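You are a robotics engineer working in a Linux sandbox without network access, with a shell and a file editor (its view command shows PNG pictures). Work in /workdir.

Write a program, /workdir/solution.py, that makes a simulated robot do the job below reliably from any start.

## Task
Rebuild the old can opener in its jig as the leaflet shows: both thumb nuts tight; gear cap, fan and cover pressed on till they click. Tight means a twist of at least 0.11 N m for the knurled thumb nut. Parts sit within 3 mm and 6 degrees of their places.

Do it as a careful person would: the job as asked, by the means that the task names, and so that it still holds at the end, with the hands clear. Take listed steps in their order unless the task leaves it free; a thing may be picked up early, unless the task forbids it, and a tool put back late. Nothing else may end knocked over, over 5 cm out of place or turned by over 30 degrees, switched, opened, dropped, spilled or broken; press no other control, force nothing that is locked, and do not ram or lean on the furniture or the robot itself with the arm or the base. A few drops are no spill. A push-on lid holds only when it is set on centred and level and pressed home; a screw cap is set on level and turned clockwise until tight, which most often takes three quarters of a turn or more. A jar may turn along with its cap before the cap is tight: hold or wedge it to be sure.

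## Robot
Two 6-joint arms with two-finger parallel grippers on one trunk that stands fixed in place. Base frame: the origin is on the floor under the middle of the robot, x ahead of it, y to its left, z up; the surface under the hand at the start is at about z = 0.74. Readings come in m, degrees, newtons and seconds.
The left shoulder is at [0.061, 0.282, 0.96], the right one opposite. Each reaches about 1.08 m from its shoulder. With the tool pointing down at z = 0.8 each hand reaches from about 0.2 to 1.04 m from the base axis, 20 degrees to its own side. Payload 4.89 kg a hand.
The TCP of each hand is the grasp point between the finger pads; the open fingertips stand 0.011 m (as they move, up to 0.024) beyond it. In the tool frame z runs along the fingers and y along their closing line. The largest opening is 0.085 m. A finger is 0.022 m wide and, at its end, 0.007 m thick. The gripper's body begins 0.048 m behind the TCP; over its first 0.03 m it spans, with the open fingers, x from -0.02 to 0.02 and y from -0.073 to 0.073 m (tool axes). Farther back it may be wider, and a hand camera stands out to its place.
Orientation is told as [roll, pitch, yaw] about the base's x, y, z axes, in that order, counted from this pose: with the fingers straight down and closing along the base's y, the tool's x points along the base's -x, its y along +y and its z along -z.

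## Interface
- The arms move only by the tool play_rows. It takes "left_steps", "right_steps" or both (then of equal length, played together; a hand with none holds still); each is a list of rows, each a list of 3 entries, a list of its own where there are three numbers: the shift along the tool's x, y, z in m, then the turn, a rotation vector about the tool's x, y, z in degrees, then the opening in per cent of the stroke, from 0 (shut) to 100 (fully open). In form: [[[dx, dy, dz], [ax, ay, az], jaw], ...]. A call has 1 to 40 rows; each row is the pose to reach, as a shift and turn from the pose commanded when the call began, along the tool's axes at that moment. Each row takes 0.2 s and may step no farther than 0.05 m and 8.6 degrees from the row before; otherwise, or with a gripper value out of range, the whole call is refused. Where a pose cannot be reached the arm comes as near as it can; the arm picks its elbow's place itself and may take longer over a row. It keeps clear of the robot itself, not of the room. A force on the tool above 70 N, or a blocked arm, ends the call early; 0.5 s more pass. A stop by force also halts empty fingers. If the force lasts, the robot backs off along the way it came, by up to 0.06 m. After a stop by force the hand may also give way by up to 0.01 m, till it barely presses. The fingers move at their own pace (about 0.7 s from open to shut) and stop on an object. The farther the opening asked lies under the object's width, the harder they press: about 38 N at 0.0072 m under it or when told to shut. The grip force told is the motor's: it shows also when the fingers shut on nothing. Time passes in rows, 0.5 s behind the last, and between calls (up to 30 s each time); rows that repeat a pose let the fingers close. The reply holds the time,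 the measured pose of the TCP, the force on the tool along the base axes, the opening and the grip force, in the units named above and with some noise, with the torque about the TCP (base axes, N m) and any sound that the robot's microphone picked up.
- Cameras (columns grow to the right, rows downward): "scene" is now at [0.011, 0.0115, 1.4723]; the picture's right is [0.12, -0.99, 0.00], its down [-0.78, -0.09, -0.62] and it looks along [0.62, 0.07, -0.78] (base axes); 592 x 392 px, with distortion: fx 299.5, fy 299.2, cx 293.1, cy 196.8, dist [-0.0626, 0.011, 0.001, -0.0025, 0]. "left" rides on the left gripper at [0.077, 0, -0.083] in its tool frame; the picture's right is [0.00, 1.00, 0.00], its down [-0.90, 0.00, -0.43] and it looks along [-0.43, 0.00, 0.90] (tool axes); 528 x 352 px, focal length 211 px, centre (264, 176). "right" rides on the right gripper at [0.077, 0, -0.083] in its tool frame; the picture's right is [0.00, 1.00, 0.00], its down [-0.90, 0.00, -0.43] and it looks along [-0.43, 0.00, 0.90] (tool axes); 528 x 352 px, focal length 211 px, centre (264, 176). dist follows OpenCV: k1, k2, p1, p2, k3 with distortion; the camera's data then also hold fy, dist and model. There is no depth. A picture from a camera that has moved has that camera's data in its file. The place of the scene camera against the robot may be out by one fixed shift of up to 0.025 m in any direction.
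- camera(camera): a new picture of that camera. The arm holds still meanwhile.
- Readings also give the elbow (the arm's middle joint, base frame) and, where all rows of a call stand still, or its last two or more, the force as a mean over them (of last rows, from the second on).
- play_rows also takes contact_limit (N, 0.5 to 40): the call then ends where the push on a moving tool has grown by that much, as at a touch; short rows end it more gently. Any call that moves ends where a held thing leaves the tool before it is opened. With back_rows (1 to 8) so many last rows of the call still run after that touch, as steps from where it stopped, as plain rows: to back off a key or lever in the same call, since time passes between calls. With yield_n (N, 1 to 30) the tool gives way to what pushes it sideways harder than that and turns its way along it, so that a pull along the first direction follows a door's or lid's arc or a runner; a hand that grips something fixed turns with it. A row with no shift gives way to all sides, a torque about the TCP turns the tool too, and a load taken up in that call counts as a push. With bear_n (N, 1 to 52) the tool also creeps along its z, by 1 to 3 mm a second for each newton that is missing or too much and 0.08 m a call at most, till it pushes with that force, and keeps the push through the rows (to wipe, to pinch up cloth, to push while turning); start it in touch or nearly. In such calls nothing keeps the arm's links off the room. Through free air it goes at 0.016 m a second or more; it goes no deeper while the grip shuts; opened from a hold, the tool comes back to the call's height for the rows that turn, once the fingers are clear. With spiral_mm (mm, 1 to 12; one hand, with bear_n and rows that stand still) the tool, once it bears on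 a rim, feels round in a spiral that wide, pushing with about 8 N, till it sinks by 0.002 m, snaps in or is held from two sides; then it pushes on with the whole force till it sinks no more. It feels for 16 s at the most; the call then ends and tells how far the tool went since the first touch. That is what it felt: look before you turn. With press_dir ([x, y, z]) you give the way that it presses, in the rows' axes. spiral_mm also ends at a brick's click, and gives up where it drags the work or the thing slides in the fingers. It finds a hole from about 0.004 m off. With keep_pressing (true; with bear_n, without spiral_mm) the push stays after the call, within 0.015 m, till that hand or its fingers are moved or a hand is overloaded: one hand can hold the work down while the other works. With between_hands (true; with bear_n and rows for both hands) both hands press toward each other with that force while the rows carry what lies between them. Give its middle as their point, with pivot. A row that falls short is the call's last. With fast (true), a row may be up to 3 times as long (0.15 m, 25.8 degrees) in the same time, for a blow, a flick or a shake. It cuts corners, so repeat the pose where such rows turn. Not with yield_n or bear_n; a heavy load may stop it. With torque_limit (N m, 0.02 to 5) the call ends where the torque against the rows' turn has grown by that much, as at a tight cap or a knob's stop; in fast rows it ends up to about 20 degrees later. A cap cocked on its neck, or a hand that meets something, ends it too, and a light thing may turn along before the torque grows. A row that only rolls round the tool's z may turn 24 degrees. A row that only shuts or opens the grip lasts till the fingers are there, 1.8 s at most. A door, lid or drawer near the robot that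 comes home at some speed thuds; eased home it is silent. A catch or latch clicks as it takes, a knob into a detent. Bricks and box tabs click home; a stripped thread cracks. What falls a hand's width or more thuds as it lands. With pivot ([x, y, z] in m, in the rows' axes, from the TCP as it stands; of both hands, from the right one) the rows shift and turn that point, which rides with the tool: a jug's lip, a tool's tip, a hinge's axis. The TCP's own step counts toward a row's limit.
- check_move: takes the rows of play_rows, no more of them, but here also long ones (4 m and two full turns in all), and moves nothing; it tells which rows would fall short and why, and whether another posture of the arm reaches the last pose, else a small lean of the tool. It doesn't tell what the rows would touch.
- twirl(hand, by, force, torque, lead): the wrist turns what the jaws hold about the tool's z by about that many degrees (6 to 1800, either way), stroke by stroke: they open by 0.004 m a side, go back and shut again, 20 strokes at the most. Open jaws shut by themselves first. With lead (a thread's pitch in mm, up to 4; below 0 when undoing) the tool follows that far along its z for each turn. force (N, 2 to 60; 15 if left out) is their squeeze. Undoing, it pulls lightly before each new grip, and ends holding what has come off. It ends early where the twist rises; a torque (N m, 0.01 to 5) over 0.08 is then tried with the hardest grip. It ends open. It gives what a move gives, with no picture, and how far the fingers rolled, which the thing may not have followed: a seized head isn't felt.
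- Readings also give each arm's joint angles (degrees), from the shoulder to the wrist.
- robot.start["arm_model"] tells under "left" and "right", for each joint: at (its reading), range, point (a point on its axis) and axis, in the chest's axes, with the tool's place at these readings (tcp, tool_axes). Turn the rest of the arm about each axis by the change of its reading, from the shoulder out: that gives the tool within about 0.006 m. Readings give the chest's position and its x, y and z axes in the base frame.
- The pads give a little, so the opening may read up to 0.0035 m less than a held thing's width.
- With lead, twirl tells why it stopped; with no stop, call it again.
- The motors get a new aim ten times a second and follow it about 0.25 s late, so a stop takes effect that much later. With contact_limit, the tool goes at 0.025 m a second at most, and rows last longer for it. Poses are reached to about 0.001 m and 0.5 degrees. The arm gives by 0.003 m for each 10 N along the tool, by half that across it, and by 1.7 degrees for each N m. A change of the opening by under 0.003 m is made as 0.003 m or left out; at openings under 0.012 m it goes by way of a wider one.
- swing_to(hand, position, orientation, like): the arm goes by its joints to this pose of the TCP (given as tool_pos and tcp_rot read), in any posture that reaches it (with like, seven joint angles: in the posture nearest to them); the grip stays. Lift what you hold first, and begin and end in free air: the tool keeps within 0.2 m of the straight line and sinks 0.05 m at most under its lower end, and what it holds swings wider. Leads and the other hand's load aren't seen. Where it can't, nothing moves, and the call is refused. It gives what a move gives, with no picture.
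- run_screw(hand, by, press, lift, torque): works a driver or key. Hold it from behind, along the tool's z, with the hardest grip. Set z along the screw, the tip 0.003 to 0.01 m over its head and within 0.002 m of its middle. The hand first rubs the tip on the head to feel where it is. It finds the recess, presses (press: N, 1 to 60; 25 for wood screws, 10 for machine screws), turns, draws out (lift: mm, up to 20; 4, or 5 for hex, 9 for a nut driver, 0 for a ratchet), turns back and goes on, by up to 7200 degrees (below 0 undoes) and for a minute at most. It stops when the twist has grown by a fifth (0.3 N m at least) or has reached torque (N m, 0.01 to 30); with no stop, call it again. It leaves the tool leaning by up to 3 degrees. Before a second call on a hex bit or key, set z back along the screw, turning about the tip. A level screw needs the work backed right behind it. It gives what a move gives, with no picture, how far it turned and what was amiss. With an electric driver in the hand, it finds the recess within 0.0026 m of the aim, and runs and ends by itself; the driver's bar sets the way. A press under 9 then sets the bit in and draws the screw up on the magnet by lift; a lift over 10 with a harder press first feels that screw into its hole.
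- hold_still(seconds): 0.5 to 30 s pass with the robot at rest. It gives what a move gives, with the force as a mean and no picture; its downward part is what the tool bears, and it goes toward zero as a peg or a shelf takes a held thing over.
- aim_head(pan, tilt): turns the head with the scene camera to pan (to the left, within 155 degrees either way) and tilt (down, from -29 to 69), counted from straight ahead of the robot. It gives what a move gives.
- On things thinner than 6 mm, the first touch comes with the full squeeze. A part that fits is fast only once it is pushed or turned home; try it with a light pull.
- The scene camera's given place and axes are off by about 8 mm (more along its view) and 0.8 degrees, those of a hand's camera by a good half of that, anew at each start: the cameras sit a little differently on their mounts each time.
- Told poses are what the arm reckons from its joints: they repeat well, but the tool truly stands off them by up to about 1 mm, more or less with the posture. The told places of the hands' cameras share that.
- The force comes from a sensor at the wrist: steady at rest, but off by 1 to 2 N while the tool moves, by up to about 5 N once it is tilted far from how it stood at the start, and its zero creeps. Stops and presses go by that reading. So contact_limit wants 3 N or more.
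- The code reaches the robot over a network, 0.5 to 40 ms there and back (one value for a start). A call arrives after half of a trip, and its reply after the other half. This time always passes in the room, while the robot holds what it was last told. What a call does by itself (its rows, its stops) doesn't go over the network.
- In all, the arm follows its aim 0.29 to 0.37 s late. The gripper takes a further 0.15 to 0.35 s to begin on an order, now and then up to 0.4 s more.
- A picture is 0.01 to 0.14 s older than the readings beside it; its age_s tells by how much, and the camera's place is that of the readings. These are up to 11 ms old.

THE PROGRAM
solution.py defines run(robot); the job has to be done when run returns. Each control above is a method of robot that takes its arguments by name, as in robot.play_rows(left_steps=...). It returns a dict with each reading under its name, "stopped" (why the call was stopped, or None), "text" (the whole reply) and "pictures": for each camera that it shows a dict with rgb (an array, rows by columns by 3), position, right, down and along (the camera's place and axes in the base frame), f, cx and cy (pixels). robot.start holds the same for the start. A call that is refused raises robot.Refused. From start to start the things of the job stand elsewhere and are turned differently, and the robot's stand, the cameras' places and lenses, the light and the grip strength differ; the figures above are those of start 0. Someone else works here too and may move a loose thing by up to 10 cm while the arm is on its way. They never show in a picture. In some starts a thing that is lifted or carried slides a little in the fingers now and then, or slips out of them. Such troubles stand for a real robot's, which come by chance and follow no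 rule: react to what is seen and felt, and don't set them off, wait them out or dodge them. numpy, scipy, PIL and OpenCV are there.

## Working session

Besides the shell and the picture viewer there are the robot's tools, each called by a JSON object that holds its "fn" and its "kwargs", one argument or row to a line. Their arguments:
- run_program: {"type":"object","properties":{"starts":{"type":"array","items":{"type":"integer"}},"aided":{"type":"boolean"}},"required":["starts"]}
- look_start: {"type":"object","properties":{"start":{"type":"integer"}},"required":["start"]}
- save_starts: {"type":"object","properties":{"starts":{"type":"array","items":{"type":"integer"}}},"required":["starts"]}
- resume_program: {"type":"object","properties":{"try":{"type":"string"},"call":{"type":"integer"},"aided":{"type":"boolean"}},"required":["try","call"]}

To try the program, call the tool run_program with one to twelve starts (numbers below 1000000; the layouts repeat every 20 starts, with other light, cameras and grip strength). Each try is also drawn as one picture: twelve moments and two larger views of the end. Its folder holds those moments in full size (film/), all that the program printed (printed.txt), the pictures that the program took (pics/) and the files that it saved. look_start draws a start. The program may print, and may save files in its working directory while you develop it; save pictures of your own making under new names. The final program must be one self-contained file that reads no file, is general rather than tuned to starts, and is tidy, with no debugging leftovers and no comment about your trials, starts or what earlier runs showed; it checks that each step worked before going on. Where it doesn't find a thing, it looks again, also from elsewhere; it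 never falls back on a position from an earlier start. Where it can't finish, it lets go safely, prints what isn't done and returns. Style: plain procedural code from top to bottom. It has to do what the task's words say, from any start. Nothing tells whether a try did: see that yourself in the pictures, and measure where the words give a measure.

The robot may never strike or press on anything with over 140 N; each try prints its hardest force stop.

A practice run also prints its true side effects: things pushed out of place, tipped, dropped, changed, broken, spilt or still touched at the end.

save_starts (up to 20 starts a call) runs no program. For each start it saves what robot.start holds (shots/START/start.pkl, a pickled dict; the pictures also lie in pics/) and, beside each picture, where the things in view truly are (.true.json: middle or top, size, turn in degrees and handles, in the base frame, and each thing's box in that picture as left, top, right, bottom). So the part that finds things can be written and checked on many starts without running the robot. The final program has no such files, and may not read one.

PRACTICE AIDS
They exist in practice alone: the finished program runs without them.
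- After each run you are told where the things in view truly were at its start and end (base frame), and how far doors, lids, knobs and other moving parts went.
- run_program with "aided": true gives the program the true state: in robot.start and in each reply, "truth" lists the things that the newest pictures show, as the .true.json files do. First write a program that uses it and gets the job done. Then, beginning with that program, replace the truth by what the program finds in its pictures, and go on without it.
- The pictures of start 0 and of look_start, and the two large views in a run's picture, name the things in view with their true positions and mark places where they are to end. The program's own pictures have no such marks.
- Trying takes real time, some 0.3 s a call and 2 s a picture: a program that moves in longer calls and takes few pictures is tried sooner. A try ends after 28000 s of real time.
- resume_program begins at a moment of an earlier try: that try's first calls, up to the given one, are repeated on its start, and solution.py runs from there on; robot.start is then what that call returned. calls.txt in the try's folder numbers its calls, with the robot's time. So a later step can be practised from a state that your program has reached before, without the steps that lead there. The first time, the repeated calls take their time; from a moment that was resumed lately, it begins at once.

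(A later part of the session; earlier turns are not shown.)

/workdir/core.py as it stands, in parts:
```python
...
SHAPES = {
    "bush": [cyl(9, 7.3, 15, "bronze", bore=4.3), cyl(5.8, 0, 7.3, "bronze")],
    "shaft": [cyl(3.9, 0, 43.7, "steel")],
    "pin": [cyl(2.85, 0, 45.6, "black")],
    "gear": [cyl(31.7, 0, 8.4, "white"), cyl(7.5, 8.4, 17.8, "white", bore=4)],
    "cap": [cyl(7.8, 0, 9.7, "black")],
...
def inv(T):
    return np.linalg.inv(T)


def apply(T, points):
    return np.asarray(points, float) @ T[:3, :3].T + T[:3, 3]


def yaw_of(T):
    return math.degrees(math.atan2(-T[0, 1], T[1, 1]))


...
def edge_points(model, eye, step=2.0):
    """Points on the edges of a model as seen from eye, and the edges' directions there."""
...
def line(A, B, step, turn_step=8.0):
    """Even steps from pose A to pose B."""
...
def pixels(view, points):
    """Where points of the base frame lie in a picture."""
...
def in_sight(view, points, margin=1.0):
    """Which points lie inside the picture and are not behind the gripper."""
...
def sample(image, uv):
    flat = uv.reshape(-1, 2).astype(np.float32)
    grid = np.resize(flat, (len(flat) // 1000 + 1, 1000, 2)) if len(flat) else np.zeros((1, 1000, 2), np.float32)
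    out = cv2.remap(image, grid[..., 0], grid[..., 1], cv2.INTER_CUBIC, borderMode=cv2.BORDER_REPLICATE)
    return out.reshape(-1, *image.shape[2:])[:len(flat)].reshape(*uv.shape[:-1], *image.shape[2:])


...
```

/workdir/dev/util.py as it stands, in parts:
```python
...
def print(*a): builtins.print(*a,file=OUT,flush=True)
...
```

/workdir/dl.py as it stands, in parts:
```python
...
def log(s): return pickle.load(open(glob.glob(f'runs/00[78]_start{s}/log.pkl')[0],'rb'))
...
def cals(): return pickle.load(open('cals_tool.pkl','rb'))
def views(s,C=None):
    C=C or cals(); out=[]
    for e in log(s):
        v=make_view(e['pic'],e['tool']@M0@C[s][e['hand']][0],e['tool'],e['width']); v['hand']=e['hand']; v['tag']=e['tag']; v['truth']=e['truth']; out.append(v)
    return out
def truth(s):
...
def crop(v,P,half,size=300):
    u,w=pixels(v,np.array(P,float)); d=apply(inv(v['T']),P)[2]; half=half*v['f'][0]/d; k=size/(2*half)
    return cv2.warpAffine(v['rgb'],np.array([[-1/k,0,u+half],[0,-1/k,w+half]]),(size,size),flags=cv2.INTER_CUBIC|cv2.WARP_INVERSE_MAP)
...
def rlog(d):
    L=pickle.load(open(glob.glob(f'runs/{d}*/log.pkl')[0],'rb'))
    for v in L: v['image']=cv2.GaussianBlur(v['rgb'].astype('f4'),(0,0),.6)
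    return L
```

View /workdir/v/a.png

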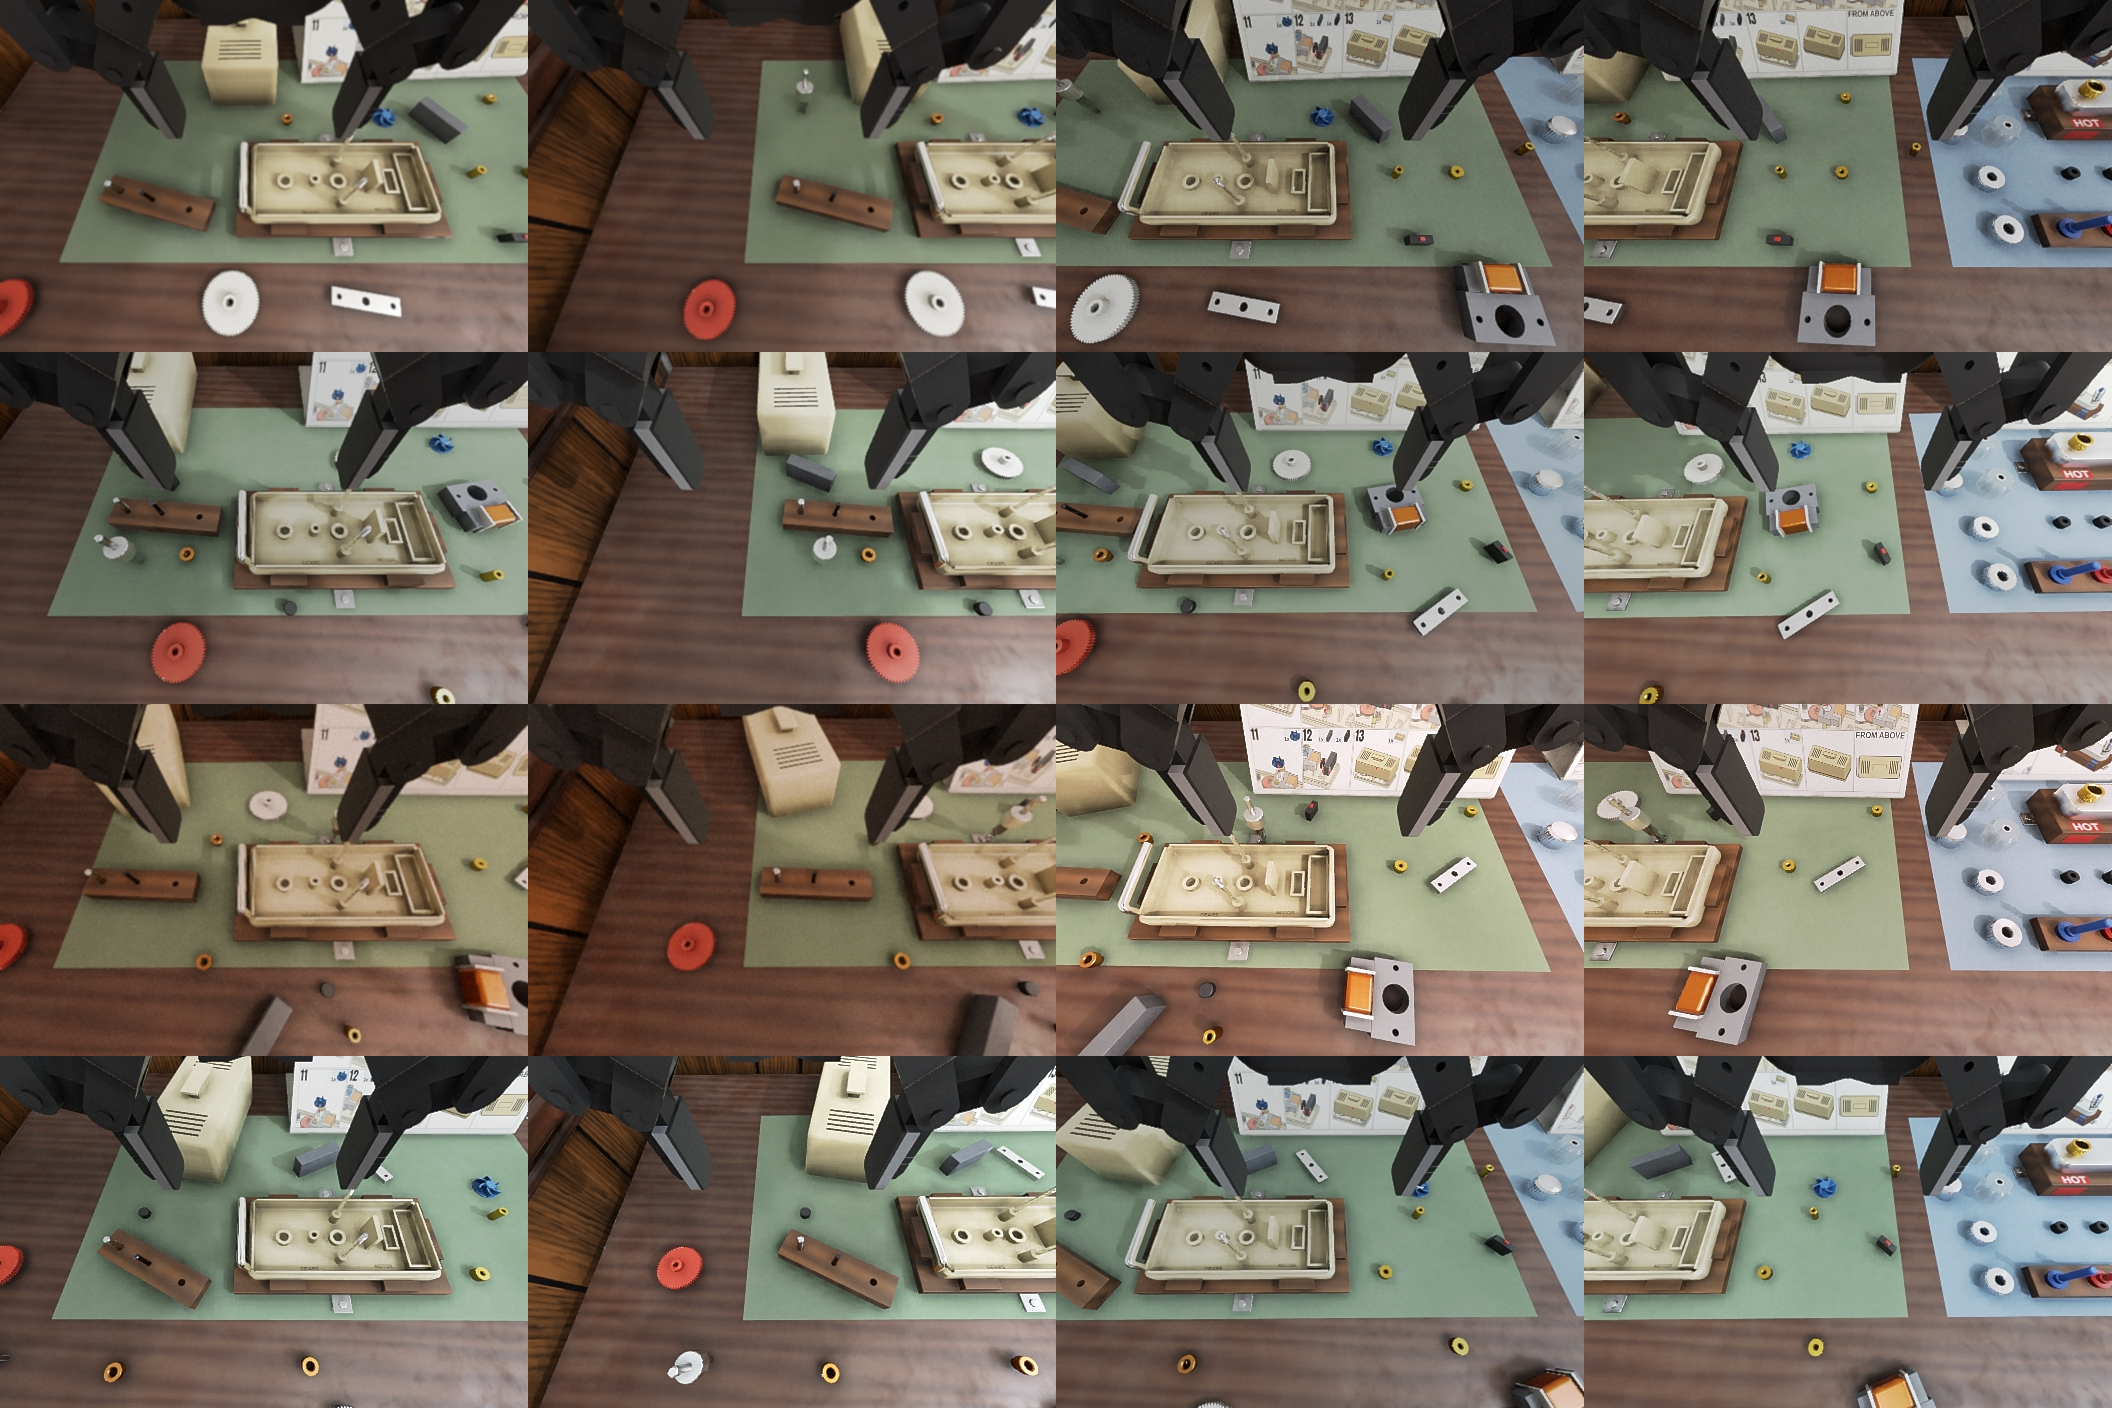

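```bash
cd /workdir; grep -B8 -A6 SPIRAL runs/018_start3/out.txt | cut -c1-200; python3 - <<'E'
from dl import *
C=cals()
import collections
D=collections.defaultdict(list)
for s in range(20):
    H=C[s]['left'][1]
    for t in truth(s):
        D[t['name']].append((s,*(np.array(t['centre'])*1000-H[:3,3]),*(np.array(t['size'])*1000)))
for k,v in D.items():
    v=np.array(v); print(f'{k:28s}',len(v),'x',v[:,1].min().round(),v[:,1].max().round(),'y',v[:,2].min().round(),v[:,2].max().round(),'z',v[:,3].min().round(),v[:,3].max().round(),np.median(v[:,4:],0))
E
```

```text
#248 down p [ 0.2  -0.42 27.  ] F [0.1 0.2 0.1] w 29.6 g 0  
#249 shut p [ 0.2  -0.42 26.9 ] F [0.3 0.2 0.2] w 18.1 g 33  
#251 lifted p [-0.08 -0.55 51.7 ] F [ 0.4 -0.2 -0.7] w 18.1 g 32  
   held [ 0.38 -0.45 26.9 ] [ 0.15 -0.46 26.9 ] [ 0.14 -0.47 26.9 ]
   housing [ 0.04 -0.25  0.  ] 0.07 held [-0.54 -0.33 -0.04] [ 0.   -0.48 -0.  ] score 0.64 w 18.1
== state 258 12 nut
#259  sink to 83: foot [30.3  -0.25 94.61] F [0.  0.1 0.8] w 18.1 stopped in row 7 (right hand): the force on the tool changed by as much as was asked; the commanded pose now lies on the row's line, a
#260  sink to 83: foot [30.2  -0.15 94.41] F [-0.4  0.2  0.5] w 18.1 stopped in row 4 (right hand): the force on the tool changed by as much as was asked; the commanded pose now lies on the row's line
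  SPIRAL ['the right tool went since the first touch: [-0.0015, -0.0013, -0.0001]', 'stopped in row 3 (right hand): it sank and bears again, or is held from two sides'] [28.82 -1.16 87.  ] [0.8 0.3 0.
bronze bush                  40 x -244.0 159.0 y -107.0 391.0 z 7.0 7.0 [18. 18. 15.]
thick drive shaft            20 x -61.0 65.0 y 286.0 330.0 z 26.0 26.0 [ 8.  8. 44.]
thin idler pin               20 x -43.0 73.0 y 239.0 283.0 z 27.0 27.0 [ 6.  6. 46.]
large drive gear             20 x -254.0 168.0 y -51.0 439.0 z 9.0 9.0 [61. 61. 18.]
red idler gear               20 x -161.0 165.0 y 2.0 445.0 z 13.0 13.0 [53. 53. 26.]
motor rotor                  20 x -177.0 248.0 y -82.0 426.0 z 42.0 45.0 [26. 26. 84.]
brass spacer                 40 x -256.0 194.0 y -398.0 56.0 z 10.0 10.0 [12. 12. 20.]
motor stator                 20 x -231.0 148.0 y -387.0 -23.0 z 15.0 15.0 [73. 76. 30.]
bearing bridge               20 x -241.0 178.0 y -419.0 -9.0 z 4.0 4.0 [18. 76.  8.]
micro switch block           20 x -205.0 183.0 y -451.0 -84.0 z 11.0 11.0 [10. 28. 23.]
iron foot weight             20 x -168.0 183.0 y -209.0 271.0 z 16.0 16.0 [20. 76. 32.]
gear retaining cap           20 x -270.0 188.0 y -97.0 389.0 z 5.0 5.0 [16. 16. 10.]
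knurled thumb nut            40 x -188.0 185.0 y -453.0 -6.0 z 5.0 5.0 [18. 18. 10.]
blue cooling fan             20 x -253.0 176.0 y -433.0 103.0 z 6.0 6.0 [38. 38. 12.]
can opener cover             16 x 155.0 299.0 y 138.0 351.0 z 47.0 47.0 [236. 112.  95.]
can opener shell             8 x -1.0 1.0 y 8.0 8.0 z 54.0 54.0 [251. 112.  84.]
```

```bash
cd /workdir; cat mkthings.py; cat > t1.py <<'E'
from dl import *
import collections
C=cals(); TH=pickle.load(open('things.pkl','rb'))
FACE=dict(bush=[(6.7,15)],gear=[(20,8.4)],cap=[(3,9.7)],idler=[(17,17.2)],rotor=[(9,57)],spacer=[(4.4,20)],nut=[(5.8,10)],fan=[(6,12)],switch=[(1,23)],weight=[(5,32)],bridge=[(7,8)],stator=[(17,20)],holder=[(10,20)],cover=[(45,78)])
D=collections.defaultdict(list)
for s in range(20):
    V=views(s,C)
    for hand in ('left','right'):
        H=C[s][hand][1]; W=[v for v in V if v['hand']==hand]
        g=np.stack(np.meshgrid(np.arange(-110,200,10.),np.arange(-330,330,10.),[0.]),-1).reshape(-1,3); g=g[(abs(g[:,0])>90)|(abs(g[:,1])>155)]; g=apply(H,g)
        refs=[np.median(sample(v['image'],pixels(v,g[in_sight(v,g,4)])),0) for v in W]
        ref=np.median(refs,0)
        if s<4: print(s,hand,ref,np.array(refs)[:,1].round())
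        def feat(c):
            l=np.log((np.maximum(c,0)+8)/(ref+8)); return np.stack([l[...,0]-l[...,1],l[...,2]-l[...,1],l.mean(-1)],-1)
        for v in W:
            if v['tag']!='survey': continue
            for t in TH[s]:
                if t['kind'] not in FACE: continue
                r,z=FACE[t['kind']][0]; a=np.arange(8)*np.pi/4; P=apply(t['T'],np.c_[r*np.cos(a),r*np.sin(a),0*a+z])
                if in_sight(v,P,4).all() and np.linalg.norm(P[0]-v['T'][:3,3])<420: D[t['kind']].append(feat(np.median(sample(v['image'],pixels(v,P)),0)))
            for k,(x0,x1,y0,y1) in dict(mat=(-110,-90,-330,330),table=(-270,-140,-420,450),blue=(-110,-90,-520,-470)).items():
                P=apply(H,np.c_[np.random.uniform(x0,x1,30),np.random.uniform(y0,y1,30),np.zeros(30)]); P=P[in_sight(v,P,4)]
                D[k]+=list(feat(sample(v['image'],pixels(v,P))))
for k,v in D.items():
    q=np.percentile(v,[5,50,95],axis=0); print(f'{k:8s}',len(v),'r/g',q[:,0],'b/g',q[:,1],'lum',q[:,2])
E
python3 t1.py; python3 -c "
import pickle;s=pickle.load(open('shots/0/start.pkl','rb'));print(s['arm_model']['left']);print(s['arm_model']['right']['joints'][0] if 'joints' in s['arm_model']['right'] else s['arm_model']['right']);print([k for k in s])"
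```

```text
from dl import *
exec(open('dev/e2.py').read().split('# kind, x,y,z')[0])
out={}
for s in range(20):
    L=[]
    for t in truth(s):
        if t['name'] not in NAMES: continue
        k=NAMES[t['name']]; T=tpose(t,-17.5*(k=='stator')); T[2,3]=t['foot_top_z'][0]*1000
        L.append(dict(kind=k,T=T))
    out[s]=L; print(s,len(L),end='; ')
pickle.dump(out,open('things.pkl','wb'))
0 left [107.68 105.02  78.69] [122. 113.  91. 117. 106.  93.  95. 107.  97. 104.]
0 right [128.2  138.26 113.57] [126. 126. 113. 132. 135. 154. 148. 141. 143. 153.]
1 left [111.63 118.98  95.85] [136. 129. 110. 121. 116. 124. 117. 111. 112. 129.]
1 right [104.23 115.51  95.33] [118. 113. 106. 108. 129. 126. 123. 109. 102. 129.]
2 left [126.56 133.95 106.72] [151. 142. 115. 145. 133. 135. 119. 121. 136. 131.]
2 right [118.75 143.57 125.76] [136. 142. 132. 151. 143. 159. 150. 144. 127. 153.]
3 left [120.89 137.49 116.34] [146. 141. 143. 141. 134. 122. 131. 131. 144. 112.]
3 right [135.57 151.42 125.29] [153. 144. 143. 151. 147. 152. 166. 143. 161. 152.]
bush     161 r/g [0.22 0.38 0.47] b/g [-0.43 -0.34 -0.17] lum [-0.28 -0.05  0.35]
idler    55 r/g [0.77 0.9  0.98] b/g [-0.05 -0.01  0.03] lum [-0.46 -0.27 -0.07]
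spacer   156 r/g [0.13 0.2  0.27] b/g [-0.51 -0.4  -0.17] lum [-0.16  0.01  0.26]
stator   62 r/g [0.05 0.08 0.1 ] b/g [0.15 0.19 0.21] lum [0.04 0.13 0.28]
weight   85 r/g [0.04 0.08 0.1 ] b/g [0.16 0.2  0.22] lum [-0.22 -0.09  0.14]
nut      150 r/g [0.14 0.23 0.3 ] b/g [-0.7  -0.57 -0.28] lum [-0.14  0.01  0.34]
mat      2958 r/g [-0.05  0.06  0.38] b/g [-0.02  0.02  0.1 ] lum [-0.6  -0.04  0.28]
table    2102 r/g [0.13 0.33 0.41] b/g [-0.01  0.05  0.15] lum [-0.64 -0.3   0.13]
blue     1128 r/g [-0.04  0.09  0.33] b/g [0.05 0.19 0.25] lum [-0.28  0.17  0.37]
cover    11 r/g [0.09 0.11 0.14] b/g [-0.03  0.05  0.09] lum [0.32 0.39 0.48]
gear     69 r/g [0.03 0.09 0.12] b/g [0.13 0.16 0.2 ] lum [0.34 0.47 0.65]
cap      76 r/g [0.05 0.1  0.12] b/g [0.14 0.18 0.21] lum [-0.87 -0.61 -0.15]
rotor    61 r/g [0.05 0.09 0.12] b/g [0.14 0.17 0.19] lum [0.19 0.37 0.53]
switch   75 r/g [0.53 0.75 0.9 ] b/g [0.05 0.09 0.14] lum [-0.32 -0.17  0.09]
bridge   71 r/g [0.05 0.1  0.14] b/g [0.12 0.16 0.2 ] lum [0.28 0.42 0.63]
fan      71 r/g [-0.35 -0.3  -0.19] b/g [0.34 0.44 0.52] lum [-0.12  0.02  0.16]
{'at': [-0.46, 0.79, 0.0, 104.97, 105.83, 90.09, -0.45], 'range': [[-170.0, 170.0], [-95.0, 112.0], [0.0, 0.0], [2.0, 164.0], [-66.0, 273.0], [-170.0, 170.0], [-175.0, 175.0]], 'point': [[0.06, 0.42, 0.0], [0.0611, 0.282, 0.0], [0.0611, 0.282, 0.0], [0.0659, 0.413, 0.425], [0.4432, 0.4161, 0.3185], [0.4442, 0.2891, 0.3185], [0.5443, 0.29, 0.2187]], 'axis': [[0.0, 0.0, -1.0], [-0.008, 1.0, 0.0], [0.0, 0.0, 0.0], [-0.008, 1.0, 0.0], [0.008, -1.0, 0.0], [1.0, 0.008, 0.0013], [-0.0013, -0.0016, 1.0]], 'slides': [False, False, False, False, False, False, False], 'tcp': [0.5445, 0.2903, 0.0766], 'tool_axes': [[-1.0, -0.0002, -0.0013], [-0.0002, 1.0, 0.0016], [0.0013, 0.0016, -1.0]]}
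{'at': [10.76, 15.27, 0.0, 82.21, 97.51, 89.97, 10.77], 'range': [[-170.0, 170.0], [-95.0, 112.0], [0.0, 0.0], [2.0, 164.0], [-66.0, 273.0], [-170.0, 170.0], [-175.0, 175.0]], 'point': [[0.06, -0.42, 0.0], [0.0342, -0.2844, 0.0], [0.0342, -0.2844, 0.0], [0.1687, -0.3922, 0.41], [0.5505, -0.3197, 0.359], [0.5268, -0.1949, 0.359], [0.6251, -0.1762, 0.259]], 'axis': [[0.0, 0.0, 1.0], [-0.1867, 0.9824, 0.0], [0.0, 0.0, 0.0], [-0.1867, 0.9824, 0.0], [0.1867, -0.9824, 0.0], [-0.9824, -0.1867, -0.0005], [0.0004, 0.0005, -1.0]], 'slides': [False, False, False, False, False, False, False], 'tcp': [0.6251, -0.1761, 0.117], 'tool_axes': [[-1.0, 0.0002, -0.0004], [0.0002, 1.0, 0.0005], [0.0004, 0.0005, -1.0]]}
['stopped', 'text', 'clock', 'left_tool_pos', 'left_tcp_rot', 'left_ft_force', 'left_moment', 'left_width', 'left_grip_force', 'left_joint angles', 'left_elbow', 'right_tool_pos', 'right_tcp_rot', 'right_ft_force', 'right_moment', 'right_width', 'right_grip_force', 'right_joint angles', 'right_elbow', 'chest position', 'chest axes', 'head pan, tilt', 'pictures', 'arm_model']
```

```bash
cd /workdir; cp -r src src_old; cp core.py core_old.py; cat mk.py; cat > t1.py <<'E'
from dl import *
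C=cals()
# ortho mosaic of the bench in the housing frame, median over starts -> fixed things
x,y=np.meshgrid(np.arange(400,-400,-1.),np.arange(700,-800,-1.),indexing='ij'); out=[]
for s in (1,5,12,3,9):
    V=[v for v in views(s,C) if v['tag']=='survey']; H=C[s]['right'][1]; P=apply(H,np.stack([x,y,0*x],-1)); acc=0; W=1e-12
    for v in V:
        w=in_sight(v,P,6)*(apply(inv(v['T']),P)[...,2]>20)*(300/np.linalg.norm(P-v['T'][:3,3],axis=-1))**14
        acc=acc+sample(v['image'],pixels(v,P))*w[...,None]; W=W+w
    out.append(acc/W[...,None])
im=np.median(out,0).clip(0,255).astype('u1').copy()
for k in range(-700,701,100): cv2.putText(im,str(k),(700-k-12,790),0,.4,(255,255,0)); cv2.line(im,(700-k,0),(700-k,775),(255,255,0),1) if k in(-500,600) else cv2.line(im,(700-k,760),(700-k,775),(255,255,0),1)
for k in range(-300,301,100): cv2.putText(im,str(k),(20,404-k),0,.4,(255,255,0)); cv2.line(im,(0,400-k),(15,400-k),(255,255,0))
cv2.imwrite('v/a.png',im[:,:,::-1])
print([(s,t['yaw']) for s in range(20) for t in truth(s) if t['name']=='can opener cover'])
E
python3 t1.py
```

```text
import glob,sys
src=''.join(open(f).read() for f in sorted(glob.glob('src/*.py')))
open('core.py','w').write(src)
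open('solution.py','w').write(src.rstrip('\n')+'\n'+''.join('\n\n'+open(f).read() for f in sys.argv[1:]))
[(0, -75.0), (1, 1.0), (3, -107.0), (4, 146.0), (5, -178.0), (6, 71.0), (7, 15.0), (8, -22.0), (9, 73.0), (10, -94.0), (14, -158.0), (15, 107.0), (16, 24.0), (17, -33.0), (18, 83.0), (19, -78.0)]
```

View /workdir/v/a.png

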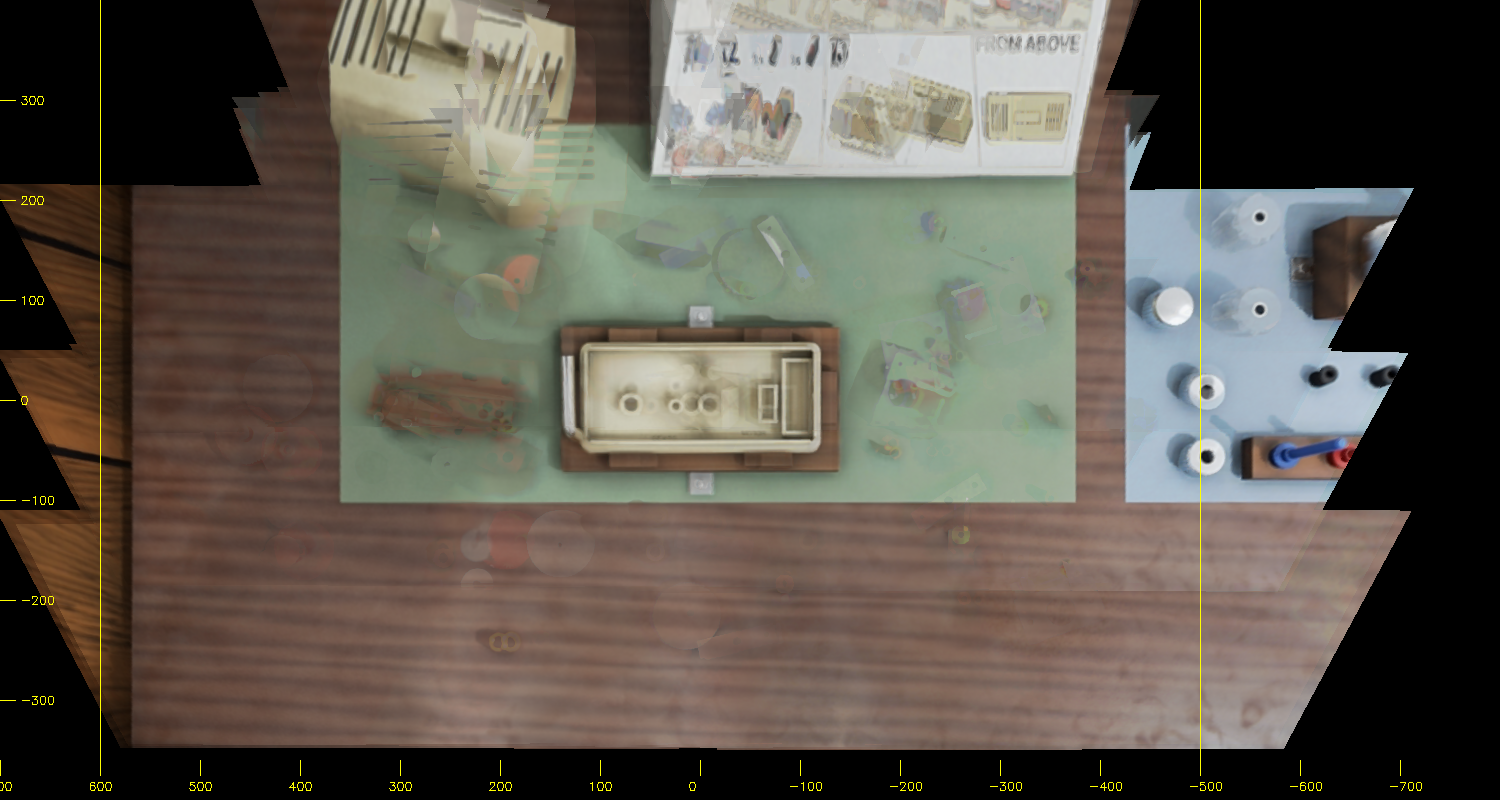

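```bash
cd /workdir; cat > t2.py <<'E'
from dl import *
C=cals(); TH=pickle.load(open('things.pkl','rb')); ims=[]
for s in (0,3,10,19,6,9,15,18,4,17):
    V=views(s,C); t=[t for t in TH[s] if t['kind']=='cover'][0]; P=apply(t['T'],[0,0,45])
    W=[v for v in V if v['hand']=='left' and v['tag']=='survey']
    v=max(W,key=lambda v:in_sight(v,apply(t['T'],edge_points(SHAPES['cover'],np.array([0,0,300.]))[0]),4).mean())
    im=crop(v,P,150,330).copy(); cv2.putText(im,f"{s} yaw {yaw_of(t['T']):.0f}",(5,20),0,.6,(255,255,0),2); ims.append(im)
v=views(1,C); v=[v for v in v if v['hand']=='right' and v['tag']=='survey'][0]
a=cv2.resize(v['rgb'][::-1,::-1],(825,550),interpolation=cv2.INTER_CUBIC)
L=rlog('017_start0'); b=cv2.resize([l for l in L if l['tag'][1]=='cover'][0]['rgb'][::-1,::-1],(825,550),interpolation=cv2.INTER_CUBIC)
cv2.imwrite('v/b.png',np.vstack([np.hstack(ims[:5]),np.hstack(ims[5:]),np.hstack([a,b])])[:,:,::-1])
E
python3 t2.py
```

```text
(no output)
```

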